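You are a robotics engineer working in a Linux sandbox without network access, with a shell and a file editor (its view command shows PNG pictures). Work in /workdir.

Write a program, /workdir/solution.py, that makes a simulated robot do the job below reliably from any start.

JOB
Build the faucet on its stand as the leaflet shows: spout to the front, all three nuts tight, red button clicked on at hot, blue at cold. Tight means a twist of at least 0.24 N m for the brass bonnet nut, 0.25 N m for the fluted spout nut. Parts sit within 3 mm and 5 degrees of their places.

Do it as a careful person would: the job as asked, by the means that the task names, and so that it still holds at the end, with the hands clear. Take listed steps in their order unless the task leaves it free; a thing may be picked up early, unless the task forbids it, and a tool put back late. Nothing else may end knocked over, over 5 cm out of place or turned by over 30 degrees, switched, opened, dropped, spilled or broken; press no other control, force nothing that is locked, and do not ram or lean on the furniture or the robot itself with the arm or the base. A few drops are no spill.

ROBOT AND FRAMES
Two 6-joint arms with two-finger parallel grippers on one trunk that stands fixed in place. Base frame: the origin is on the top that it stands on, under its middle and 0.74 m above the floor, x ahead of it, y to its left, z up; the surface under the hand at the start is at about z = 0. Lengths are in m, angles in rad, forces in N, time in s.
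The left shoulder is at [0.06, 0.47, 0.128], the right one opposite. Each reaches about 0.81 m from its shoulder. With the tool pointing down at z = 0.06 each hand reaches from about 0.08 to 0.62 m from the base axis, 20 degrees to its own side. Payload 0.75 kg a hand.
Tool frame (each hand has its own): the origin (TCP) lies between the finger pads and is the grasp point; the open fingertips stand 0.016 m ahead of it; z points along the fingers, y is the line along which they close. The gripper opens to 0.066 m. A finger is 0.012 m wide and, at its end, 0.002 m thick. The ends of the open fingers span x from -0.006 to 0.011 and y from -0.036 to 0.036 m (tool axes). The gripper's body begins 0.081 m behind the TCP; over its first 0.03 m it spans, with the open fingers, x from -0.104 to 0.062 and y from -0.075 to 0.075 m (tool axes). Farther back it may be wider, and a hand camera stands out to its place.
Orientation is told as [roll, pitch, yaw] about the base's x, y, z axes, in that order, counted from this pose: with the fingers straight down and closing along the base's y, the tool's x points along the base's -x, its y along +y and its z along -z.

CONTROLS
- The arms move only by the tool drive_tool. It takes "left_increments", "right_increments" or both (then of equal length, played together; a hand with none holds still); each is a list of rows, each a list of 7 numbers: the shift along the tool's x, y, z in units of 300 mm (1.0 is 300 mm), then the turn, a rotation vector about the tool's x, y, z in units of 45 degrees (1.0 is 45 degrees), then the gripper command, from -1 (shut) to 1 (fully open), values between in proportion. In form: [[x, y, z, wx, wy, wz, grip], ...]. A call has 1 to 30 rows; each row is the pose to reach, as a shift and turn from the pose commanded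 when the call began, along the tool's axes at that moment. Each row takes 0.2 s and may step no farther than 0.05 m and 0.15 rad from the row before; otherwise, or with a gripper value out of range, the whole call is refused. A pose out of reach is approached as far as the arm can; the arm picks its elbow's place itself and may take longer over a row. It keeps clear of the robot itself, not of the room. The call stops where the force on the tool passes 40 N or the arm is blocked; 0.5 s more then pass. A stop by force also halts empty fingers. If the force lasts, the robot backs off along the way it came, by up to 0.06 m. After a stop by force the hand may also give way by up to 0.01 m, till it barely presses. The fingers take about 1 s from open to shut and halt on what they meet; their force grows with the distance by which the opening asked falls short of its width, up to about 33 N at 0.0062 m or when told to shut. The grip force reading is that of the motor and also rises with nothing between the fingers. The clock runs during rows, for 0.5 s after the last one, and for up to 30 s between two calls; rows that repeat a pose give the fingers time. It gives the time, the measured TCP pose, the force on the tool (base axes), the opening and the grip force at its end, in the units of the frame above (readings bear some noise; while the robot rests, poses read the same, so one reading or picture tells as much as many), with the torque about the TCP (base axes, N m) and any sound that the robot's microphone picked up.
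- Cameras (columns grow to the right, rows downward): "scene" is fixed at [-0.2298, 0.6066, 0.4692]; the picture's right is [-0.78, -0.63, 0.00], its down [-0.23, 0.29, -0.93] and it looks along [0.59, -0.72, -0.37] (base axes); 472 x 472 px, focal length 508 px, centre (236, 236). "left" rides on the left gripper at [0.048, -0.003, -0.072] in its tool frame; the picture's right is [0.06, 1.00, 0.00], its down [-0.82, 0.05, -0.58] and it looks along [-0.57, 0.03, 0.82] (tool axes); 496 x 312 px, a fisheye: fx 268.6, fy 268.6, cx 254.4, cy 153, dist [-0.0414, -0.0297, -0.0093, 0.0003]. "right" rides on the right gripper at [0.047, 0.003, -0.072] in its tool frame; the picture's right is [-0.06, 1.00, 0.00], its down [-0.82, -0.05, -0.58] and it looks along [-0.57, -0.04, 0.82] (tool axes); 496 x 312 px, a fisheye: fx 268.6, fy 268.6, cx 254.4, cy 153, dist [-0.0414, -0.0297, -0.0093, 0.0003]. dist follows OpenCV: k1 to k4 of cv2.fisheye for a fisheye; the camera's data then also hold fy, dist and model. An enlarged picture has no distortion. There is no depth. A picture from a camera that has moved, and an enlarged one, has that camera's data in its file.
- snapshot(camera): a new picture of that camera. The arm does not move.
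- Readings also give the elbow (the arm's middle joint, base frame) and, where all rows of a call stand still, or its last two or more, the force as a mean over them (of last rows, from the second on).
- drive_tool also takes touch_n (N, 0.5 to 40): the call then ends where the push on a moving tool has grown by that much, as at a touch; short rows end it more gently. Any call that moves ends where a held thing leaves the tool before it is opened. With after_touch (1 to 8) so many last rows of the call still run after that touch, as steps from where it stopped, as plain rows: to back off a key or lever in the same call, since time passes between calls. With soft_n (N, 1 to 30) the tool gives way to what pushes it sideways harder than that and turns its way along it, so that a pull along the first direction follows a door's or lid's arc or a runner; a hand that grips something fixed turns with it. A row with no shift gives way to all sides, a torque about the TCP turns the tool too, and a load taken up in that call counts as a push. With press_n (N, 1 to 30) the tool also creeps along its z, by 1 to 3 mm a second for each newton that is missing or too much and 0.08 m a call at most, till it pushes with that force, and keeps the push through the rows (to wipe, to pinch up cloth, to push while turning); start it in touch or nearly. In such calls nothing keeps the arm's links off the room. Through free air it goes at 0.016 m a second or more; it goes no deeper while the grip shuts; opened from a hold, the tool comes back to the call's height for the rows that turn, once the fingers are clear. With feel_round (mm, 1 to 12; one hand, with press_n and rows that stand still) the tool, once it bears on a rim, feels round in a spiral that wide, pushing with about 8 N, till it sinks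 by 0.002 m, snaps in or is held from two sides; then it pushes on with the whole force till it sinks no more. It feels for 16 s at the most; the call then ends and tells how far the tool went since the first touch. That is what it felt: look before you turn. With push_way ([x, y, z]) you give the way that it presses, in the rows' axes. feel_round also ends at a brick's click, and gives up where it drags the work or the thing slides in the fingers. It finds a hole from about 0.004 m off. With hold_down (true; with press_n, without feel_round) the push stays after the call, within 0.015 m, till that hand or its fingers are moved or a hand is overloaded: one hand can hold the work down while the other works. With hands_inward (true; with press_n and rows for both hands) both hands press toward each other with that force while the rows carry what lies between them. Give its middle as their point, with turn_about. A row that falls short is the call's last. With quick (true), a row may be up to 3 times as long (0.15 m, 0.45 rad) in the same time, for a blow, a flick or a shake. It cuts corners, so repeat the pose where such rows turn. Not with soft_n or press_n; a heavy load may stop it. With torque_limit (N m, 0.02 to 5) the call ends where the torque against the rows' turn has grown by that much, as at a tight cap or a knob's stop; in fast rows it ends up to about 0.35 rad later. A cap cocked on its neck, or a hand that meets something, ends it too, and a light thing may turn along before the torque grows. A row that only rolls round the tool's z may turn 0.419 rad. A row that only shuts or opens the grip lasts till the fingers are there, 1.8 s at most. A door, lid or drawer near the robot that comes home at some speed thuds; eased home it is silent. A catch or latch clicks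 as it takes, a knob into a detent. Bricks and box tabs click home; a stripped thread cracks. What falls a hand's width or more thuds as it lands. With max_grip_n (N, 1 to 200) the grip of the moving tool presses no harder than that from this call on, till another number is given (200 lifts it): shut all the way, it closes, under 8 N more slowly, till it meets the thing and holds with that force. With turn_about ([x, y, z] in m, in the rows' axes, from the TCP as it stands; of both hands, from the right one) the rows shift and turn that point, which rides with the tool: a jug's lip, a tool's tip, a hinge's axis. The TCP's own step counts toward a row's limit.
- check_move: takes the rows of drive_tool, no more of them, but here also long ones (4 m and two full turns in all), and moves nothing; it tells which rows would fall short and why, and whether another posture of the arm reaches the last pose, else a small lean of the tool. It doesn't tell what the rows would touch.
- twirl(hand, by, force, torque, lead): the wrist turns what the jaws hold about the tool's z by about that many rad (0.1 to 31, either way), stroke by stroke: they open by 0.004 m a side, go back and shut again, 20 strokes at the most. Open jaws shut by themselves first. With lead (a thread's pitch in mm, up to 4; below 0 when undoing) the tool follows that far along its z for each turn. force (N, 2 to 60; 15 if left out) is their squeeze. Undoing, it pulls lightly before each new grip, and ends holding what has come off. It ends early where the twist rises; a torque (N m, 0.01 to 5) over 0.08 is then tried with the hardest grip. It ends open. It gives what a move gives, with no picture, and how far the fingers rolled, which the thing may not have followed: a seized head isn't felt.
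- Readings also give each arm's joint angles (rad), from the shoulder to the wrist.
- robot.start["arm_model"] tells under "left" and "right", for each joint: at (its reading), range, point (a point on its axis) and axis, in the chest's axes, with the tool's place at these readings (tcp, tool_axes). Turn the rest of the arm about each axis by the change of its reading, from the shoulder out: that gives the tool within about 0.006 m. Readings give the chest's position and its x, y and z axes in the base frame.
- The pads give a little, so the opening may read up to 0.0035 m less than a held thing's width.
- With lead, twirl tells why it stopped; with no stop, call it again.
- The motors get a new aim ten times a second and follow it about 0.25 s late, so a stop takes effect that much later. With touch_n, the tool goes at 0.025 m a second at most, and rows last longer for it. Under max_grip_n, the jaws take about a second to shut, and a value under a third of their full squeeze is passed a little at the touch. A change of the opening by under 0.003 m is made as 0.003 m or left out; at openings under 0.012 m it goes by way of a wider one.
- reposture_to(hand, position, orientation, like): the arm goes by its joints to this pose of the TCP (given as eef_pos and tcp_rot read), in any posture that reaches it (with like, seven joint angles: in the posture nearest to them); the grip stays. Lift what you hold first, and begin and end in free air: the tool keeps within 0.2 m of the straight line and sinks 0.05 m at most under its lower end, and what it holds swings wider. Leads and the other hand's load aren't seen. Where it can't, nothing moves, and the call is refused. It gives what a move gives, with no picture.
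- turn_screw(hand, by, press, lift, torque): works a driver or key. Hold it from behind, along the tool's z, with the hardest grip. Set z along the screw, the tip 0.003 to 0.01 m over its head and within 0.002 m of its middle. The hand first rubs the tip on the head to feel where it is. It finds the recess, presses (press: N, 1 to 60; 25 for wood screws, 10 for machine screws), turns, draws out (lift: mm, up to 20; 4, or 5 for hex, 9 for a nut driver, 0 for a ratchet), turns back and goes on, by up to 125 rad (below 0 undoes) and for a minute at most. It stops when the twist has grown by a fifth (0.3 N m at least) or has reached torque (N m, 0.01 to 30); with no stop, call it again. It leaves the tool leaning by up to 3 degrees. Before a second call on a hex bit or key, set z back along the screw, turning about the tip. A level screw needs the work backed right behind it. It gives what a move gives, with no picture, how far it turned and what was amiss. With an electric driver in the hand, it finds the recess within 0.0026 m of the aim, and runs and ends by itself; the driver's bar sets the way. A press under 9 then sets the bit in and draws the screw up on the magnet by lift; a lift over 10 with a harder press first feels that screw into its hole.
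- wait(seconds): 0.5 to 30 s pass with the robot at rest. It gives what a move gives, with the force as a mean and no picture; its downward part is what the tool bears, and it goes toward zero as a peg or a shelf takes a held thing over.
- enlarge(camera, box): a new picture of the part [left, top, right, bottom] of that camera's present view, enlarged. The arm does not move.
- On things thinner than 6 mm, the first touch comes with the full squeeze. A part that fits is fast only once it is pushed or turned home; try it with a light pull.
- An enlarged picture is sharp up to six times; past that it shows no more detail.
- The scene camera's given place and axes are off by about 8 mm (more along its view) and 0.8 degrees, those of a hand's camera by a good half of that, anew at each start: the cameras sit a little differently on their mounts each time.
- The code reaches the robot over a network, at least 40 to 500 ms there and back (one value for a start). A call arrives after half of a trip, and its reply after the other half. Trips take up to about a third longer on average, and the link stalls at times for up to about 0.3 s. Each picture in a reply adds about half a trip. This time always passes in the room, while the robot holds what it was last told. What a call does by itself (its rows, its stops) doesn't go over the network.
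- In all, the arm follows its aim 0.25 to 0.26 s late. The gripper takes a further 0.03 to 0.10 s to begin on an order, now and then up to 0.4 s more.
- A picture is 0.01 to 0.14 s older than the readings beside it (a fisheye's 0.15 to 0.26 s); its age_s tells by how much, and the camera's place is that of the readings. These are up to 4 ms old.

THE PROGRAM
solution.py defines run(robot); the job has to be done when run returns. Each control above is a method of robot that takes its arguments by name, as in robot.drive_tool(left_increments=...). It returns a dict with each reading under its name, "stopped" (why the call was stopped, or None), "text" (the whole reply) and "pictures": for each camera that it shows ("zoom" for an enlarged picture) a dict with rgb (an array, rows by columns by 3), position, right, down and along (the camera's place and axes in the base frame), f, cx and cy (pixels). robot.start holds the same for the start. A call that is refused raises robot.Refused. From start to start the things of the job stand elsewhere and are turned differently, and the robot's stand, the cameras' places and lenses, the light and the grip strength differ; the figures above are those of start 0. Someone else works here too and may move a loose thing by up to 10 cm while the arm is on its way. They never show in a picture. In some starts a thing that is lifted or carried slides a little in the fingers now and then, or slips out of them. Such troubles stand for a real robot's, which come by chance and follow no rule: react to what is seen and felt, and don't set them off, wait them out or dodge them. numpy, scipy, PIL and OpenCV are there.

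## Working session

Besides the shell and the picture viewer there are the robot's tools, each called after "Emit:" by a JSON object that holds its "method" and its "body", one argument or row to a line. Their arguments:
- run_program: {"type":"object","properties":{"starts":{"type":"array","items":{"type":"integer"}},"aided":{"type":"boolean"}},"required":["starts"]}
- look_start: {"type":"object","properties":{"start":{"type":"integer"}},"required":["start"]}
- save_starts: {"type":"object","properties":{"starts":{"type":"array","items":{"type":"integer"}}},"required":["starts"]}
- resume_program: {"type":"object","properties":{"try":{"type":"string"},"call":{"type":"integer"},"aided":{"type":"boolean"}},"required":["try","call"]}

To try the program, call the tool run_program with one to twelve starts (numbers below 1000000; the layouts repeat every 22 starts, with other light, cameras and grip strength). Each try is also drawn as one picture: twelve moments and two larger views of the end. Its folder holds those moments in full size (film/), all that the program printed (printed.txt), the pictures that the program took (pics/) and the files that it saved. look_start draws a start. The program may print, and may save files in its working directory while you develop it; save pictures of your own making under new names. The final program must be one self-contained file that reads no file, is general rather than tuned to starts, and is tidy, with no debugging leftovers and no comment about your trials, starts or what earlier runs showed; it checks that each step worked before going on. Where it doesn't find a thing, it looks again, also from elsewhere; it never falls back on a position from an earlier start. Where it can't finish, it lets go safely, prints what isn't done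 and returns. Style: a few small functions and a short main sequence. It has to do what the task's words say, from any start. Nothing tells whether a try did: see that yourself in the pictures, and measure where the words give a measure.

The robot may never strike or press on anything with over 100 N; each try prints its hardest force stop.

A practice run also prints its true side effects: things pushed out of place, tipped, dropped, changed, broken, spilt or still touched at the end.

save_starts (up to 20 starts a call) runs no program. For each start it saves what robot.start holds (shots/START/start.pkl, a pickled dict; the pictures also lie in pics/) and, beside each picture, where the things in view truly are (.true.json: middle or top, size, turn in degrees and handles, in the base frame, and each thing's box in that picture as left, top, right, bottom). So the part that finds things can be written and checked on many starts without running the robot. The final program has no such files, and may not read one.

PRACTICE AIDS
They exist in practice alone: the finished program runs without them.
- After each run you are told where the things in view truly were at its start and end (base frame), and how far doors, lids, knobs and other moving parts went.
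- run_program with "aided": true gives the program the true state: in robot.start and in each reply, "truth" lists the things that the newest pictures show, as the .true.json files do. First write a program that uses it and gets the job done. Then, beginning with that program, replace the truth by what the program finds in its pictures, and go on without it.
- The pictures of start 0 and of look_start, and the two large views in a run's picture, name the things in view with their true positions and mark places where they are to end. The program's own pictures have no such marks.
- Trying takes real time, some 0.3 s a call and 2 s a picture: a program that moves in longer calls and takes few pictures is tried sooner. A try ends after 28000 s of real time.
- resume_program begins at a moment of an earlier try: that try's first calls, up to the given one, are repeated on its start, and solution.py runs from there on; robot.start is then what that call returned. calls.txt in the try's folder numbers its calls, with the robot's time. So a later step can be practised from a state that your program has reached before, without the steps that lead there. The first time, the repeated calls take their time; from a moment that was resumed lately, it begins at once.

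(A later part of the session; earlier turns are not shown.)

```bash
cd /workdir; cat src/b_shapes.py src/c_hand.py
```

```text
# ---------------------------------------------------------------- the parts' shapes

class Solid:
    """A solid of revolution. Its profile (r, z in mm) runs outward, up, and back in; frame places its axis."""

    def __init__(self, *profile, frame=np.eye(4), plain=()):
        self.profile, self.frame, self.plain = np.array(profile) * MM, frame, plain
        run = unit(np.roll(self.profile, -1, 0) - self.profile)
        self.normals = run[:, ::-1] * [1, -1]
        self.sharp = (run * np.roll(run, 1, 0)).sum(1) < 0.82
        self.section = np.zeros((400, 200), np.uint8)
        cv2.fillPoly(self.section, [(np.array(profile) * 4).round().astype(np.int32) + [0, 1]], 1)
        self.section[:, 1:] = cv2.erode(self.section, np.ones((3, 3), np.uint8))[:, 1:]

    def holds(self, points):
        x, y, z = np.moveaxis(placed(invert(self.frame), points) * (4 / MM), -1, 0)
        return self.section[np.clip(z + 1.5, 0, 399).astype(int), np.minimum(np.hypot(x, y) + 0.5, 199).astype(int)] > 0

    def lines(self, eye, spacing):
        """Its rims and flanks as seen from the eye."""
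        eye = placed(invert(self.frame), eye)
        bearing, distance, lines = np.arctan2(eye[1], eye[0]), np.hypot(*eye[:2]), []
        for k, (r, z) in enumerate(self.profile):
            if r == 0 or k in self.plain:
                continue
            angles = np.linspace(0, 2 * np.pi, int(2 * np.pi * r / spacing), endpoint=False)
            out = np.c_[np.cos(angles), np.sin(angles), 0 * angles]
            before, after = (nr * (out @ eye - r) + nz * (eye[2] - z) > 0 for nr, nz in self.normals[[k - 1, k]])
            out = out[(before != after) | (before & self.sharp[k])]
            lines.append((out * r + z * UP, np.cross(UP, out)))
            (nr, nz), (r1, z1) = self.normals[k], self.profile[(k + 1) % len(self.profile)]
            cosine = (r - nz * (eye[2] - z) / nr) / distance if nr > 0.05 else 1
            for angle in (bearing + sign * np.arccos(cosine) for sign in (1, -1) if abs(cosine) < 1):
                out = np.array([np.cos(angle), np.sin(angle), 0])
                lines += segments([out * r + z * UP, out * r1 + z1 * UP], spacing)
        return [(placed(self.frame, points), along @ self.frame[:3, :3].T, 0) for points, along in lines]


class Shape:
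    """Solids and broken lines (mm), with the origin in the middle of the part's foot."""

    def __init__(self, *solids, wires=()):
        self.solids, self.wires = solids, [np.array(wire) * MM for wire in wires]

    def outline(self, eye, spacing=1.2 * MM):
        lines = [(points, along, 0) for wire in self.wires for points, along in segments(wire, spacing)]
        lines = joined(lines + [line for solid in self.solids for line in solid.lines(eye, spacing)])
        rays = lines[0][:, None] + unit(eye - lines[0])[:, None] * np.geomspace(0.7 * MM, 60 * MM, 24)[:, None]
        hidden = np.any([solid.holds(rays).any(1) for solid in self.solids], 0)
        return [column[~hidden] for column in lines]


def hexagon(flats, height):
    angles = np.radians(np.arange(0, 361, 60))
    return np.c_[np.cos(angles), np.sin(angles), 0 * angles] * flats / np.sqrt(3) + height * UP


def arm_of_cross(k):
    frame = pose(11 * MM * UP, turn(k * np.pi / 2 * UP) @ turn([0, np.pi / 2, 0]))
    return Solid((0, 9), (4, 10), (3.5, 19), (6, 25), (6, 28), (3.5, 31), (0, 31), frame=frame)


def stadium(length, width, height):
    angles = np.radians(np.r_[0:181:15, 180:361:15, 0])
    ends = np.r_[[1] * 13, [-1] * 13, 1] * (length - width) / 2
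    return np.c_[width / 2 * np.cos(angles), ends + width / 2 * np.sin(angles), 0 * angles + height]


PLATE = Shape(*(Solid((13.7, 11.5), (20, 11.5), (20, 14), (13.7, 14), frame=pose((0, y * 0.1016, 0)), plain=(1, 2)) for y in (-1, 0, 1)))
SIDE_POST = Shape(Solid((0, 0), (13, 0), (13, 28.5), (12, 31.5), (9.7, 31.5), (9.7, 2), (0, 2)))
MIDDLE_POST = Shape(Solid((0, 0), (13, 0), (13, 73.7), (12, 76.7), (7.4, 76.7), (7.4, 52), (0, 52)))
STEM = Shape(Solid((0, 0), (4, 0), (4, 17), (3, 20), (0, 20), plain=(1,)))
CARTRIDGE = Shape(Solid((0, 0), (9, 0), (9, 23), (12, 23), (12, 27), (4, 27), (4, 67), (3, 70), (0, 70)))
GASKET = Shape(Solid((4.6, 0), (12.5, 0), (12.5, 2.5), (4.6, 2.5)))
BONNET = Shape(Solid((13, 0), (16, 0), (16, 20), (14.4, 22), (4.7, 22), (4.7, 18.5), (13, 18.5), plain=(0, 1, 2, 3)),
               wires=[hexagon(32, 0), hexagon(32, 20), hexagon(29.2, 22), *zip(hexagon(32, 0)[1:], hexagon(32, 20)[1:])])
DOME = Shape(Solid((21, 0), (25.3, 0), (25.3, 2), (24, 4), (23.6, 24), (22.5, 30), (19.5, 35), (13, 37.5), (5, 38), (5, 36.5), (13, 35), (20, 28)))
HANDLE = Shape(Solid((4.3, 0), (10.5, 0), (10.5, 18), (8.8, 20), (4.3, 20)), *map(arm_of_cross, range(4)))
RING = Shape(Solid((13.5, 0), (19.5, 0), (19.5, 3.3), (18.8, 4), (13.5, 4)))
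DIVERTER = Shape(Solid((0, 0), (6.5, 0), (6.5, 9), (4, 9), (4, 18), (6.5, 18), (6.5, 35), (5.5, 36), (0, 36)))
CAP = Shape(Solid((0, 0), (19.5, 0), (19.5, 22), (17.5, 24), (12, 27), (0, 28)))
BUTTON = Shape(Solid((0, 0), (10, 0), (10, 8.5), (10.4, 9), (9.6, 11.7), (0, 13.5)))
SPOUT = Shape(Solid((13.5, 0), (19.5, 0), (19.5, 40), (17.7, 42), (13.5, 42)))


# ---------------------------------------------------------------- the arms

JOINTS = [0, 1, 3, 4, 5, 6]
OPEN = 66 * MM
TIP = 16 * MM
STIFFNESS = np.array([200, 200, 320, 90, 70, 14.0])
PLAY = np.array([3, 17, 6.8, 2.5, 3, 3.3]) / 1000
# One finger, from its pad's face outward (tool axes): as two convex pieces, and the edge of its tip.
FINGER = np.array([[[-3.8, -0.4, 16.8], [7.6, -0.4, 16.8], [-3.8, 2.8, 16.8], [7.6, 2.8, 16.8],
                    [-11, -0.4, -25], [19, -0.4, -25], [-11, 22, -25], [19, 22, -25]],
                   [[-11, 2, -20], [19, 2, -20], [-11, 22, -20], [19, 22, -20],
                    [-14, 2, -58], [19, 2, -58], [-14, 50, -50], [19, 50, -45]]]) * MM
FINGERTIP = np.array([[7, 0, 16.3], [-3.2, 0, 16.3], [-6.7, 0, -5]]) * MM


class Chain:
    """An arm's kinematics as the motors tell them, in the base frame."""

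    def __init__(self, start, side):
        model, chest = start['arm_model'][side], pose(start['chest position'], np.array(start['chest axes']).T)
        self.zero, self.range = np.array(model['at'])[JOINTS], np.array(model['range'])[JOINTS]
        self.points = placed(chest, np.array(model['point'])[JOINTS])
        self.axes = unit(np.array(model['axis'])[JOINTS] @ chest[:3, :3].T)
        self.tool = chest @ pose(model['tcp'], Rotation.from_matrix(np.array(model['tool_axes']).T).as_matrix())

    def forward(self, angles):
        """The tool's pose and the Jacobian."""
        moved, points, axes = np.eye(4), [], []
        for point, axis, angle in zip(self.points, self.axes, angles - self.zero):
            points.append(placed(moved, point))
            axes.append(moved[:3, :3] @ axis)
            rotation = turn(axis * angle)
            moved = moved @ pose(point - rotation @ point, rotation)
        tool = moved @ self.tool
        return tool, np.vstack([np.cross(axes, tool[:3, 3] - np.array(points)).T, np.transpose(axes)])

    def inverse(self, goal, angles, forward=None):
        """Joint angles for a pose, or None where it is out of reach."""
        for _ in range(40):
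            tool, jacobian = (forward or self.forward)(angles)
            miss = gap(tool, goal)
            if abs(miss).max() < 2e-5:
                return angles
            step = np.linalg.solve(jacobian.T @ jacobian + 1e-6 * np.eye(6), jacobian.T @ miss)
            angles = np.clip(angles + step * min(1, 0.4 / abs(step).max()), *self.range.T)
        return None


class Hand:
    """An arm with its gripper and camera. It works in the kit's frame and learns its own errors.

    The errors are: joint offsets (0-5), sag (6-7), the camera's mount (8-13), the base's place (14-17)
    and a rest (18-23) that holds only near where it was seen.
    """

    REST = np.array([0.7, 0.7, 0.7, 2, 2, 1.5]) * MM

    def __init__(self, robot, side):
        self.robot, self.side, self.chain = robot, side, Chain(robot.start, side)
        self.seat = self.mount = invert(self.chain.tool) @ camera_pose(robot.start['pictures'][side])
        self.lens = robot.start['pictures'][side]
        self.kit = np.eye(4)
        self.errors = np.zeros(24)
        self.doubt = spread(0.03, 0.015, 0.015, 0.05, 0.02, 0.05, 0.03, 0.03, [0.004] * 3, [0.006] * 3,
                            0.03, 0.03, 0.002, 0.08, self.REST)
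        self.angles = self.order = self.chain.zero
        self.bias, self.lessons = np.zeros(6), 0
        self.opening = OPEN
        self.note(robot.start)

    # ---- where the hand is

    def camera(self, errors=None, angles=None):
        errors, angles = self.errors if errors is None else errors, self.angles if angles is None else angles
        forearm = 0.3 * np.cos(angles[1] + angles[2] - 1.37)
        sag = np.array([0, errors[6] * (0.306 * np.sin(angles[1] + 0.196) + forearm - 0.45), errors[7] * (forearm - 0.3), 0, 0, 0])
        tool = pose(errors[14:17], turn(errors[17] * UP)) @ invert(self.kit) @ self.chain.forward(angles + errors[:6] + sag)[0]
        return nudged(tool, errors[18:]) @ nudged(self.mount, errors[8:14])

    def true_forward(self, angles):
        axes = turn(self.errors[17] * UP) @ self.kit[:3, :3].T
        return self.camera(angles=angles) @ invert(self.seat), np.kron(np.eye(2), axes) @ self.chain.forward(angles)[1]

    @property
    def tool(self):
        return self.true_forward(self.angles)[0]

    def angles_for(self, goal, near=None):
        return self.chain.inverse(goal, self.angles if near is None else near, self.true_forward)

    def note(self, reply):
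        """Takes in the readings of a reply."""
        self.reply, side = reply, self.side
        self.width, self.force = reply[side + '_width'], np.array(reply[side + '_wrist_force'])
        rotation = Rotation.from_euler('xyz', reply[side + '_tcp_rot']).as_matrix() @ pointing(0)
        self.arrive(pose(reply[side + '_eef_pos'], rotation), np.array(reply[side + '_joint angles'])[JOINTS])

    def arrive(self, tool, near):
        """Follows the hand to a read pose; the farther it went, the less of the local rest holds."""
        angles = self.chain.inverse(tool, near)
        angles = near if angles is None else angles
        keep = np.ones(24)
        keep[18:] = np.exp(-np.linalg.norm((angles - self.angles) * [1, 1, 0.6, 1, 0.6, 0.3]) / 0.6)
        self.errors = self.errors * keep
        self.doubt = self.doubt * np.outer(keep, keep) + np.diag(np.r_[np.zeros(18), self.REST ** 2] * (1 - keep ** 2))
        self.angles = angles

    # ---- seeing

    def fingers(self):
        """The fingers' pieces in the camera's frame."""
        to_camera = invert(self.seat)
        return [placed(to_camera, (piece + [0, self.width / 2, 0]) * [1, sign, 1]) for piece in FINGER for sign in (1, -1)]

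    def picture(self, box):
        picture = self.robot.enlarge(camera=self.side, box=[float(edge) for edge in box])['pictures']['zoom']
        self.arrive(camera_pose(picture) @ invert(self.mount), self.angles)
        return View(picture, self.camera(), self.fingers())

    def close_up(self, point, radius):
        """An enlarged picture of a ball round the point."""
        camera, lens = self.camera(), self.lens
        local = (point - camera[:3, 3]) @ camera[:3, :3]
        matrix = np.array([[lens['f'], 0, lens['cx']], [0, lens['fy'], lens['cy']], [0, 0, 1]])
        middle = cv2.fisheye.projectPoints(local[None, None], np.zeros(3), np.zeros(3), matrix, np.array(lens['dist']))[0][0, 0]
        half, size = lens['f'] * radius / np.linalg.norm(local), np.array(lens['rgb'].shape[1::-1])
        middle = np.clip(middle, 5, size - 5)
        return self.picture([*np.maximum(middle - half, 0), *np.minimum(middle + half, size)])

    def locate(self, view=None):
        """Finds where the hand truly is from the kit's edges in a wide picture, which it returns."""
        view = view or self.picture([60, 0, 450, 220])
        _, jacobian = slopes(lambda more: gap(view.camera, self.camera(self.errors + more)), 24)
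        for widening in (1, 9, 50):
            rest = spread([0.2 * MM] * 3, [0.001] * 3) * widening
            doubt = jacobian @ self.doubt @ jacobian.T * widening + rest
            step, information, view.share = fit(view, kit_outline, lambda more: nudged(view.camera, more), doubt)
            if view.share > 0.4:
                break
        else:
            return view
        self.doubt[18:, 18:] += rest
        doubt = jacobian @ self.doubt @ jacobian.T
        gain = self.doubt @ jacobian.T @ np.linalg.inv(doubt)
        self.doubt = self.doubt - gain @ (doubt - np.linalg.inv(np.linalg.inv(doubt) + information)) @ gain.T
        view.camera, self.innov = nudged(view.camera, step), step
        for _ in range(3):
            self.errors = self.errors + gain @ gap(self.camera(), view.camera)
        return view

    def find_fingertips(self):
        """Finds how the camera sits from where it sees the open fingertips; tells whether it saw them well."""
        view, guess = self.picture([120, 20, 390, 290]), nudged(self.mount, self.errors[8:14])
        view.clear[3:-3, 3:-3] = 1
        tips = [(FINGERTIP[::sign] + [0, self.width / 2, 0]) * [1, sign, 1] for sign in (1, -1)]
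        outline = joined([(points, along, -0.6) for tip in tips for points, along in segments(tip, 0.5 * MM)])
        step, _, view.share = fit(view, lambda eye: outline, lambda more: nudged(guess, more), spread([2.5 * MM] * 3, 0.001, 0.001, 0.007))
        self.innov = step
        if view.share > 0.75:
            self.seat = nudged(guess, step)
        return view

    # ---- moving

    def send(self, orders, **options):
        """Drives through joint orders; tells whether nothing stopped it."""
        for first in range(0, len(orders), 30):
            start, batch = invert(self.chain.forward(self.order)[0]), orders[first:first + 30]
            steps = [gap(np.eye(4), start @ self.chain.forward(order)[0]) for order in batch]
            rows = [[*map(float, step / ([0.3] * 3 + [np.pi / 4] * 3)), 2 * self.opening / OPEN - 1] for step in steps]
            self.note(self.robot.drive_tool(**{self.side + '_increments': rows}, **options))
            self.order = batch[-1]
            if self.reply['stopped']:
                self.order, self.lessons = self.angles, 0
                return False
        return True

    def lead(self, angles, way=np.zeros(6), press=0):
        """How far the order has to run ahead of joints that turn that way while the hand presses down."""
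        lever = self.chain.forward(angles)[1][2]
        lead = self.bias + way * PLAY - press * lever / STIFFNESS
        lead[1] += (lever[1] + 0.4) * (0.035 - 0.027 * way[1]) - 0.0057
        return lead

    def follow(self, path, press=None, way=np.zeros(6), **options):
        """Goes through joint angles. In free air (no press) it learns from how far it ends off."""
        orders, last = [], self.angles
        for angles in path:
            turning = abs(angles - last) > 5e-4
            way, last = np.where(turning, np.sign(angles - last), way), np.where(turning, angles, last)
            orders.append(np.clip(last + self.lead(last, way, press or 0), *self.chain.range.T))
        done = self.send([(self.order + orders[0]) / 2, *orders, orders[-1]], **options)
        if done and press is None:
            self.lessons += 1
            jacobian, gain = self.chain.forward(last)[1], np.maximum([0.25, 0.25, 0.6, 0.5, 0.5, 0.3], 1 / self.lessons)
            self.bias = self.bias + np.linalg.solve(jacobian, gain * (jacobian @ (last - self.angles)))
        return done

    def path(self, goals, pace):
        """Joint angles along straight lines through the poses."""
        start, path = self.tool, [self.angles]
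        for goal in goals:
            step = gap(start, goal)
            count = int(max(np.linalg.norm(step[:3]) / pace, np.linalg.norm(step[3:]) / 0.11)) + 1
            for k in range(count):
                path.append(self.angles_for(nudged(start, step * (k + 1) / count), path[-1]))
                if path[-1] is None:
                    raise Trouble('a place is out of reach')
            start = goal
        return path[1:]

    def move(self, *goals, pace=30 * MM, **options):
        return self.follow(self.path(goals, pace), **options)

    def jaws(self, opening, force=200):
        self.opening = opening
        return self.send([self.order], max_grip_n=force)
```

```bash
cd /workdir; cat dev.py ex.py e5.py; cat lg sh.sh
```

```text
# ---- development aids
import pickle, time
np.set_printoptions(precision=2, suppress=True, linewidth=200)
_LOG = open('dev.log', 'w') if __name__ != 'lib' else None
def log(*a):
    print(*a, file=_LOG, flush=True)
_N = [0]
def keep(view, tag, **kw):
    _N[0] += 1
    name = 'k%03d_%s' % (_N[0], tag)
    cv2.imwrite(name + '.png', view.rgb[..., ::-1].astype(np.uint8))
    pickle.dump(dict(f=view.f, centre=view.centre, camera=view.camera, clear=np.packbits(view.clear), **kw), open(name + '.pkl', 'wb'))
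    return name
def mm(step):
    return np.r_[step[:3] * 1000, np.degrees(step[3:])]

class Spy:
    """Counts calls, logs texts."""
    def __init__(self, robot, n=0):
        self._r, self.n, self.start, self.Refused, self.truth = robot, n, robot.start, robot.Refused, robot.start.get('truth')
    def __getattr__(self, name):
        f = getattr(self._r, name)
        def call(**kw):
            r = f(**kw); self.n += 1
            if r.get('truth'): self.truth = r['truth']
            extra = [l for l in r['text'].split('\n') if not l.startswith(('time', 'left_', 'right_', 'chest', 'truth', 'stops so far', 'left joints allow', 'right joints allow')) and name != 'enlarge']
            if extra: log('   #%d %s:' % (self.n, name), ' | '.join(extra)[:500])
            return r
        return call
def checkpoint(robot, tag, *hands, **kw):
    state = [{k: (v.__dict__ if k == 'chain' else v) for k, v in h.__dict__.items() if k != 'robot'} for h in hands]
    pickle.dump((robot.n, state, kw), open('cp_%s.pkl' % tag, 'wb')); log('CHECKPOINT', tag, robot.n)
def restore(robot, path):
    n, state, kw = pickle.load(open('/workdir/runs/' + path, 'rb')); robot = Spy(robot, n); hands = []
    for d in state:
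        h = Hand.__new__(Hand); h.__dict__.update(d); h.robot = robot; h.chain = Chain.__new__(Chain); h.chain.__dict__.update(d['chain']); hands.append(h)
    return (robot, *hands, kw)
def draw(view, shape, place):
    cam = invert(place) @ view.camera
    px = view.pixels(shape.outline(cam[:3, 3])[0], cam)
    im = np.ascontiguousarray(view.rgb.astype(np.uint8)[..., ::-1])
    for p in px[view.shows(px)]: cv2.circle(im, tuple(int(t) for t in np.round(p * 8)), 8, (0, 255, 0), -1, cv2.LINE_AA, 3)
    return im
def keep_fit(view, tag, shape, place, **kw):
    name = keep(view, tag, place=place, **kw); cv2.imwrite('o' + name[1:] + '.jpg', draw(view, shape, place)[::-1, ::-1])
def true_near(robot, name, P):
    K = np.array([0.289 + (0.1 if [t for t in robot.start.get('truth', []) + (robot.truth or []) if 'gasket' in t['name'] and t['centre'][0] > 0.34 and t['centre'][2] < 0.03] else 0), -0.08, 0])
    best = None
    for t in robot.truth or []:
        c = np.array(t['centre']) - K
        if name in t['name'] and (best is None or np.linalg.norm(c - P) < np.linalg.norm(best[0] - P)): best = (c, t)
    return None if best is None else (name, (best[0] * 1000).round(1), 'z', best[1]['foot_top_z'], 'yaw', best[1]['yaw'], 'tilt', best[1]['tilt'])
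P = lambda x, y, z, yaw=0: pose(np.array([x, y, z]) * MM, turn(yaw * UP))
def lattice(reach, step, *axes):
    ticks = np.arange(-round(reach / step), round(reach / step) + 1) * step
    return np.stack(np.meshgrid(*[ticks] * len(axes)), -1).reshape(-1, len(axes)) @ np.array(axes, float)

def calibrate(robot):
    L, R = Hand(robot, 'left'), Hand(robot, 'right')
    L.move(pose([0.22, 0.33, 0.27], pointing(-0.5)))
    R.move(pose([0.33, -0.15, 0.28], pointing(0)))
    v = R.picture([20, 0, 490, 200])
    L.kit = R.kit = find_kit(v)
    for h, sg in ((R, -1), (L, 1)):
        if h is L:
            L.errors[14:18] = R.errors[14:18]
        for y, z, yaw, lean in ((0.15, 0.22, 0, 0), (0.15, 0.22, 0.7, 0), (0.28, 0.2, 1.5, 0), (0.25, 0.16, -0.5, 0), (0.2, 0.15, 0.3, 0.35), (0.25, 0.14, 1.0, 0.3), (0.22, 0.14, 0, 0)):
            if h is L: y = max(y, 0.22)
            h.move(pose([0.0, sg * y, z], pointing(-sg * yaw, lean)))
            v = h.locate()
            log(h.side, 'share %.2f' % v.share, 'innov', mm(h.innov), 'cam', mm(h.errors[8:14]))
        for y, z, yaw, lean in ((0.28, 0.14, 0.5, 0), (0.25, 0.16, -0.5, 0)):
            h.move(pose([0.0, sg * y, z], pointing(-sg * yaw, lean)))
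            v = h.find_fingertips()
            log('tips share %.2f' % v.share, mm(h.innov), 'seat', mm(gap(h.mount, h.seat)))
        h.move(pose([-0.05, sg * 0.35, 0.27], pointing(-sg * 0.5)))
    return L, R

def snap(view, shape, place, shifts, doubt):
    pts, along, _ = shape.outline(placed(invert(place), view.eye))
    pts, along = placed(place, pts), along @ place[:3, :3].T
    px = view.f * np.linalg.norm(shifts[1] - shifts[0]) / np.linalg.norm(place[:3, 3] - view.eye)
    score = view.agreement(pts, along, shifts, max(0.5, round(px) / 2))
    start = np.r_[shifts[score.argmax()], 0, 0, 0]
    step, info, share = fit(view, shape.outline, lambda s: invert(nudged(place, s)) @ view.camera, doubt, start, farthest=2 * px + 2)
    return nudged(place, step), share, score.max()

def pick(h, tag, shape, place, width, low, yaw, lean=0, shut=0, radius=0.03, x=2 * MM, spare=14 * MM):
    rot = pointing(yaw, lean)
    top = max(s.profile[:, 1].max() for s in shape.solids[:1])
    def grasp(place): return pose(place[:3, 3] + UP * (low + 5 * MM * np.sin(abs(lean))) - rot @ [x, 0, TIP], rot)
    hover = raised(grasp(place), top - low + 0.012)
    h.opening = OPEN
    h.move(pose([*h.tool[:2, 3], 0.18], h.tool[:3, :3]), pose([*hover[:2, 3], 0.18], rot), hover)
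    h.locate()
    v = h.close_up(place[:3, 3] + UP * top / 2, radius)
    p2, share, score = snap(v, shape, place, lattice(6 * MM, 0.5 * MM, [1, 0, 0], [0, 1, 0]), spread(4 * MM, 4 * MM, 0.03 * MM, 0.002, 0.002, 0.002))
    keep_fit(v, tag + '_pre', shape, p2)
    log(tag, 'at', p2[:3, 3] * 1000, 'share %.2f score %.2f' % (share, score))
    h.opening = min(OPEN, width + spare)
    goal = grasp(p2)
    h.move(raised(goal, top - low + 0.004), pace=4 * MM)
    h.move(goal, pace=4 * MM)
    log('  grasp miss', mm(gap(h.tool, goal)))
    before = h.tool
    h.jaws(shut); h.send([h.order] * 3)
    log('  shut: width', h.width, 'grip', h.reply[h.side + '_grasp_force'], 'moved', mm(gap(before, h.tool)))
    grip = invert(h.tool) @ p2
    log('  grip', grip[:3, 3] * 1000); grip[1, 3] = 0
    h.move(raised(h.tool, 0.02), pace=5 * MM, press=0)
    h.move(raised(h.tool, 0.03))
    in_hand(h, tag, shape, grip, radius)
    return grip

def in_hand(h, tag, shape, grip, radius=0.03, reach=3 * MM):
    top = max(s.profile[:, 1].max() for s in shape.solids[:1])
    v = h.close_up(placed(h.tool @ grip, UP * top * 0.7), radius)
    v.camera = h.seat
    g2, share, score = snap(v, shape, grip, lattice(reach, 0.4 * MM, [1, 0, 0], [0, 0, 1]), spread(2 * MM, 0.4 * MM, 2 * MM, 0.005, 0.03, 0.005))
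    keep_fit(v, tag + '_held', shape, g2, width=h.width)
    log('  held', mm(gap(grip, g2)), 'share %.2f score %.2f' % (share, score), 'width', h.width)
    return g2

def over(h, tag, shape, grip, seat, entry, yaw, radius=0.03, off=(0, 0), high=0.17):
    g0 = h.tool @ grip
    rot = turn((yaw - np.arctan2(-h.tool[1, 0], -h.tool[0, 0])) * UP) @ g0[:3, :3]
    rot = turn(np.arctan2(rot[1, 0], rot[0, 0]) * UP)
    tgt = lambda z: pose([seat[0] + off[0], seat[1] + off[1], z], rot) @ invert(grip)
    h.move(raised(h.tool, high - 0.025 - g0[2, 3]), tgt(max(high - 0.025, entry + 0.012)), tgt(entry + 0.012))
    h.locate()
    h.move(tgt(entry + 0.003), pace=3 * MM)
    log('  over', mm(gap(h.tool, tgt(entry + 0.003))))
    return tgt(entry + 0.003)

def say(h, grip, tag):
    p = h.tool @ grip
    log('  %s part' % tag, p[:3, 3] * 1000, 'tilt', np.degrees(p[:2, 2]), 'F', h.force, 'w', h.width, h.reply['stopped'] or '')

def down(h):
    return np.clip(2 * np.linalg.solve(h.true_forward(h.angles)[1], [0, 0, -1, 0, 0, 0]), -1, 1)

def sink(h, grip, aim, most, step=3 * MM, force=0, until=0):
    while force <= most:
        z = h.tool[2, 3]
        a = h.angles_for(pose([*aim[:2, 3], z - step], aim[:3, :3]))
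        ok = h.send([(h.order + (o := a + h.lead(a, down(h), force))) / 2, o])
        say(h, grip, 'F %2d' % force)
        if not ok or (h.tool @ grip)[2, 3] < until or h.force[2] > 34: break
        went = z - h.tool[2, 3]
        force = max(0, force + 4 * (went < step / 2) - 2 * (went > 1.5 * step))

def wiggle(h, grip, aim, radius, press=5):
    z = h.tool[2, 3] - 1 * MM
    goals = [pose([aim[0, 3] + r * np.cos(t), aim[1, 3] + r * np.sin(t), z], aim[:3, :3]) for t, r in zip(np.arange(12) * np.pi / 4, np.r_[np.linspace(0.5, 1, 2), np.ones(8), 0.5, 0] * radius)]
    h.follow([h.angles_for(g) for g in goals], press, down(h))
    say(h, grip, 'wiggle %.1f' % (radius * 1000))

def insert(h, grip, aim, entry, most, step=3 * MM):
    for radius in (0, 1.2, 2.2, 3.2):
        if radius: wiggle(h, grip, aim, radius * MM)
        sink(h, grip, aim, 4, step, until=entry - 2.5 * MM)
        if (h.tool @ grip)[2, 3] < entry - 1.5 * MM: break
    sink(h, grip, aim, most, step)

def let_go(h, tag, shape, grip, opening, name=None):
    p = h.tool @ grip
    h.follow([h.angles], 0)
    h.jaws(opening)
    h.move(raised(h.tool, 0.015), pace=5 * MM, press=0); h.opening = OPEN
    h.move(raised(h.tool, max(0.02, 0.155 - h.tool[2, 3])))
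    h.locate()
    top = max(s.profile[:, 1].max() for s in shape.solids[:1])
    v = h.close_up(p[:3, 3] + UP * top / 2, 0.04)
    p2, share, score = snap(v, shape, p, lattice(3 * MM, 0.75 * MM, [1, 0, 0], [0, 1, 0], [0, 0, 1]), spread(2 * MM, 2 * MM, 3 * MM, 0.02, 0.02, 0.02))
    keep_fit(v, tag + '_set', shape, p2)
    log(tag, 'set', p2[:3, 3] * 1000, 'share %.2f' % share, true_near(h.robot, name or tag, p[:3, 3]))

def stem(h, y, yaw):
    h.opening = OPEN
    h.move(raised(h.tool, 0.17 - h.tool[2, 3]), pose([0, y, 0.17], pointing(yaw)), pose([0, y, 0.155], pointing(yaw)))
    h.locate()
    v = h.close_up(np.array([0, y, 0.112]), 0.02)
    p, share, score = snap(v, STEM, pose([0, y, 0.102]), lattice(4 * MM, 0.3 * MM, [1, 0, 0], [0, 1, 0]), spread(3 * MM, 3 * MM, 0.1 * MM, 0.02, 0.02, 0.001))
    keep_fit(v, 'stem', STEM, p)
    tip = placed(p, 0.02 * UP)
    log('stem tip', tip * 1000, 'share %.2f' % share, np.degrees(p[:2, 2]))
    return tip

def about(centre, angle, tool):
    return pose([*centre, 0], turn(angle * UP)) @ pose([-centre[0], -centre[1], 0]) @ tool

def spin(h, centre, angle, press, steps=6, limit=0.04):
    t0 = h.tool
    for k in range(1, steps + 1):
        z = h.tool[2, 3]; n = int(abs(angle) / steps / 0.12) + 1
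        path = []
        for j in range(1, n + 1):
            t = about(centre, angle * (k - 1 + j / n) / steps, t0); t[2, 3] = z - 0.2 * MM * j / n
            path.append(h.angles_for(t))
        ok = h.follow(path, press)
        behind = path[-1][5] - h.angles[5]
        log('  spin %4.0f' % np.degrees(angle * k / steps), h.tool[:3, 3] * 1000, 'F', h.force, 'Mz', h.reply[h.side + '_moment'][2], 'behind %.0f' % (behind * 1000), 'q6 %.2f' % h.angles[5], 'w', h.width, '' if ok else h.reply['stopped'])
        if not ok or behind > limit: return False
    return True

def regrip(h, centre, back, z, wide):
    h.follow([h.angles], 0)
    h.jaws(wide)
    n = int(back / 1.0) + 1
    h.move(*[pose([*centre, z], turn(back * (k + 1) / n * UP) @ level(h.tool[:3, :3])) for k in range(n)])
    b = h.tool
    h.jaws(0); h.send([h.order] * 2)
    log('  regrip at', b[:3, 3] * 1000, '->', mm(gap(b, h.tool)), 'w', h.width, 'q6 %.2f' % h.angles[5])
def level(rot):
    return pointing(np.arctan2(-rot[1, 0], -rot[0, 0]))

def run(robot):
    robot, L, R, k = restore(robot, '023_start0/cp_spout.pkl')
    h = R; h.bias *= 0; h.lessons = 0
    rot = pointing(0.5); place = P(151, -315, 20)
    grasp = lambda p: pose(p[:3, 3] - 5 * MM * UP - rot @ [0.002, 0, TIP], rot)
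    h.opening = OPEN
    h.move(raised(h.tool, 0.05), raised(grasp(place), 0.12), raised(grasp(place), 0.06)); h.move(raised(grasp(place), 0.03)); h.locate()
    v = h.close_up(place[:3, 3], 0.03)
    p2, share, score = snap(v, RING, place, lattice(6 * MM, 0.5 * MM, [1, 0, 0], [0, 1, 0]), spread(4 * MM, 4 * MM, 0.03 * MM, 0.002, 0.002, 0.002))
    h.opening = 50 * MM
    h.move(raised(grasp(p2), 0.014), pace=4 * MM); h.move(grasp(p2), pace=4 * MM); log('  miss', mm(gap(h.tool, grasp(p2))))
    g = invert(h.tool) @ p2
    checkpoint(robot, 'ring_at', L, R, g=g)
    h.jaws(0); h.send([h.order] * 3); t = h.tool
    log('  shut', h.width, h.reply['right_grasp_force'])
    for j in range(4):
        ok = h.move(raised(t, 0.005 * (j + 1)), pace=3 * MM, press=0); log('  up', mm(gap(t, h.tool))[:3], h.width, h.reply['right_grasp_force'])
    checkpoint(robot, 'ring_up', L, R, g=g)
    for o in (0, 18, 22, 26, 30, 33, 36):
        h.jaws(o * MM)
        for j in range(2):
            h.send([h.order] * 8); log('open', o, h.width, h.reply['right_grasp_force'])
        v = h.close_up(placed(h.tool @ g, 0.002 * UP), 0.03); v.camera = h.seat; keep_fit(v, 'ring%d' % o, RING, g)
#!/bin/bash
d=$(ls -d /workdir/runs/${1:-*}* | tail -1); echo $d; sed 's/  */ /g; s/\[ /[/g' $d/dev.log | cut -c1-${2:-220}
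#!/bin/bash
# usage: sh.sh run cols scale  -> montage of the overlays and wide pictures of a run
cd /workdir; d=$(ls -d runs/$1* | tail -1)
python3 - "$d" "${2:-4}" "${3:-0.7}" "${4:-}" <<'P'
import sys,glob,os,re
from PIL import Image, ImageDraw
d,cols,s,pat=sys.argv[1],int(sys.argv[2]),float(sys.argv[3]),sys.argv[4]
ims=[]
for f in sorted(glob.glob(d+'/k*.png')):
    if pat and not re.search(pat,os.path.basename(f)): continue
    o=d+'/o'+os.path.basename(f)[1:-4]+'.jpg'
    m=Image.open(o) if os.path.exists(o) else Image.open(f).rotate(180)
    m=m.convert('RGB').resize((int(m.width*s),int(m.height*s)),Image.LANCZOS); ImageDraw.Draw(m).text((3,3),os.path.basename(f),fill=(255,255,0)); ims.append(m)
w=max(m.width for m in ims); h=max(m.height for m in ims); cols=min(cols,len(ims))
W=Image.new('RGB',(w*cols,h*((len(ims)+cols-1)//cols)))
for i,m in enumerate(ims): W.paste(m,(w*(i%cols),h*(i//cols)))
W.save('v/a.png'); print(len(ims),'pictures')
P
```

View /workdir/start0/pics/000_scene.png

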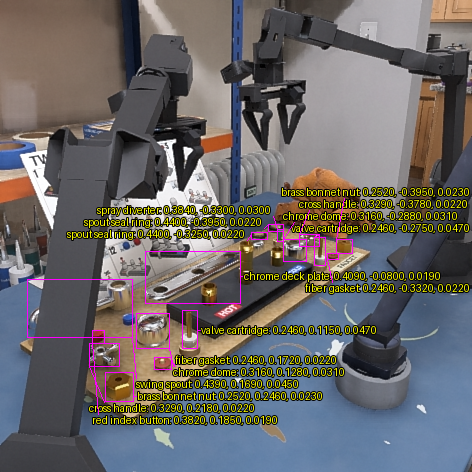

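```bash
cd /workdir; cat ovl.py side.py; cat e4.py; ls runs/009_start0 | head -100; ls v | head -80
```

```text
from side import *
from lib import *
def overlay(v, shape, place, up=1, outline=None):
    cam=invert(place)@v.camera
    pts=(outline or shape.outline)(cam[:3,3])[0]
    px=v.pixels(pts,cam); ok=v.shows(px)
    im=cv2.resize(np.ascontiguousarray(v.rgb.astype(np.uint8)[...,::-1]),None,fx=up,fy=up,interpolation=cv2.INTER_CUBIC)
    for p,o in zip(px,ok):
        cv2.circle(im,tuple(int(t) for t in np.round(((p+.5)*up-.5)*8)),8,(0,255,0) if o else (0,0,255),-1,cv2.LINE_AA,3)
    return im
def fitpart(v,shape,place,sd=(1,1,.3,.01,.01,.01),far=12):
    doubt=spread(np.array(sd[:3])*MM,np.radians(sd[3:]))
    step,info,share=fit(v,shape.outline,lambda s: invert(nudged(place,s))@v.camera,doubt,farthest=far)
    return nudged(place,step),share
import sys, pickle, numpy as np, cv2
import lib
def load(f):
    d=pickle.load(open(f.replace('.png','.pkl'),'rb')); im=cv2.imread(f)[...,::-1]
    v=lib.View(dict(rgb=im,f=d['f'],cx=d['centre'][0]+.5,cy=d['centre'][1]+.5),d['camera'])
    v.clear=np.unpackbits(d['clear'])[:im.shape[0]*im.shape[1]].reshape(im.shape[:2])
    return v,d
def side(f,half,z0,z1,P=None,size=490):
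    v,d=load(f); P=d['P'] if P is None else np.array(P)*1e-3
    out=lib.unit((P-v.eye)*[1,1,0]); right=np.cross(out,lib.UP)
    s=size/max(2*half,z1-z0)
    u=(np.arange(size)-size/2)/s; z=z1-np.arange(size)/s
    pts=P*[1,1,0]+u[None,:,None]*1e-3*right+z[:,None,None]*1e-3*lib.UP
    im=np.ascontiguousarray(v.colours(v.pixels(pts)).astype(np.uint8)[...,::-1]); g=im.copy()
    for k in range(-100,200,5):
        c=(0,255,255) if k%10==0 else (255,255,255)
        x=int(round(size/2+k*s)); y=int(round((z1-k)*s))
        cv2.line(g,(x,0),(x,size),c,1); cv2.line(g,(0,y),(size,y),c,1)
    im=cv2.addWeighted(im,.7,g,.3,0)
    for k in range(-100,200,10):
        cv2.putText(im,str(k),(2,int((z1-k)*s)-2),0,.4,(0,255,0)); cv2.putText(im,str(k),(int(size/2+k*s)+2,size-4),0,.4,(0,255,0))
    cv2.putText(im,f.split('/')[-1],(200,12),0,.45,(0,255,0))
    return im
def grid(ims,cols,out):
    while len(ims)%cols: ims.append(np.zeros_like(ims[0]))
    cv2.imwrite(out,np.vstack([np.hstack(ims[i:i+cols]) for i in range(0,len(ims),cols)]))

def run(robot):
    robot, L, R, k = restore(robot, '015_start0/cp_gasket_over.pkl')
    g, aim = k['g'], k['aim']
    push(R, g, aim, 0.080, 40, step=5 * MM, least=25)
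    let_go(R, 'gasket', GASKET, g, 36 * MM)
    tip = stem(R, -0.1016, 0.8)
    checkpoint(robot, 'gasket', L, R, tip=tip)
    g = pick(R, 'nut', BONNET, P(-37, -315, 12), 32 * MM, 6 * MM, 0.0, x=0)
    g, aim = over(R, 'nut', BONNET, g, tip, 0.104, 2.0)
    checkpoint(robot, 'nut_over', L, R, g=g, aim=aim)
    aim = nudged(aim, np.r_[-tip[0], -0.1016 - tip[1], 0, 0, 0, 0] * 0.7)
    lower(R, g, k['aim'] if False else nudged(aim, -np.r_[-tip[0], -0.1016 - tip[1], 0, 0, 0, 0] * 0.7), 0.090, 8 * MM)
    push(R, g, aim, 0.080, 4, step=4 * MM)
    checkpoint(robot, 'nut_on', L, R, g=g, aim=aim)
    spin(R, (0, -0.1016), -np.pi, 4, 9)
    checkpoint(robot, 'nut_1', L, R, g=g, aim=aim)
calls.txt
dev.log
film
film.png
k001_w_cold.pkl
k001_w_cold.png
k002_cold.pkl
k002_cold.png
k003_w_cold2.pkl
k003_w_cold2.png
k004_cold2.pkl
k004_cold2.png
k005_w_centre.pkl
k005_w_centre.png
k006_centre.pkl
k006_centre.png
k007_w_centre2.pkl
k007_w_centre2.png
k008_centre2.pkl
k008_centre2.png
k009_w_cart.pkl
k009_w_cart.png
k010_cart.pkl
k010_cart.png
k011_w_gasket.pkl
k011_w_gasket.png
k012_gasket.pkl
k012_gasket.png
k013_w_nut.pkl
k013_w_nut.png
k014_nut.pkl
k014_nut.png
k015_w_dome.pkl
k015_w_dome.png
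k016_dome.pkl
k016_dome.png
k017_w_handle.pkl
k017_w_handle.png
k018_handle.pkl
k018_handle.png
k019_w_ring.pkl
k019_w_ring.png
k020_ring.pkl
k020_ring.png
k021_w_div.pkl
k021_w_div.png
k022_div.pkl
k022_div.png
k023_w_snut.pkl
k023_w_snut.png
k024_snut.pkl
k024_snut.png
k025_w_plate.pkl
k025_w_plate.png
k026_plate.pkl
k026_plate.png
k027_w_hot.pkl
k027_w_hot.png
k028_hot.pkl
k028_hot.png
k029_w_red.pkl
k029_w_red.png
k030_red.pkl
k030_red.png
k031_w_blue.pkl
k031_w_blue.png
k032_blue.pkl
k032_blue.png
k033_w_hub.pkl
k033_w_hub.png
k034_hub.pkl
k034_hub.png
k035_w_spout.pkl
k035_w_spout.png
k036_spout.pkl
k036_spout.png
pics
printed.txt
solution.py
stair.pkl
a.png
b.png
c.png
```

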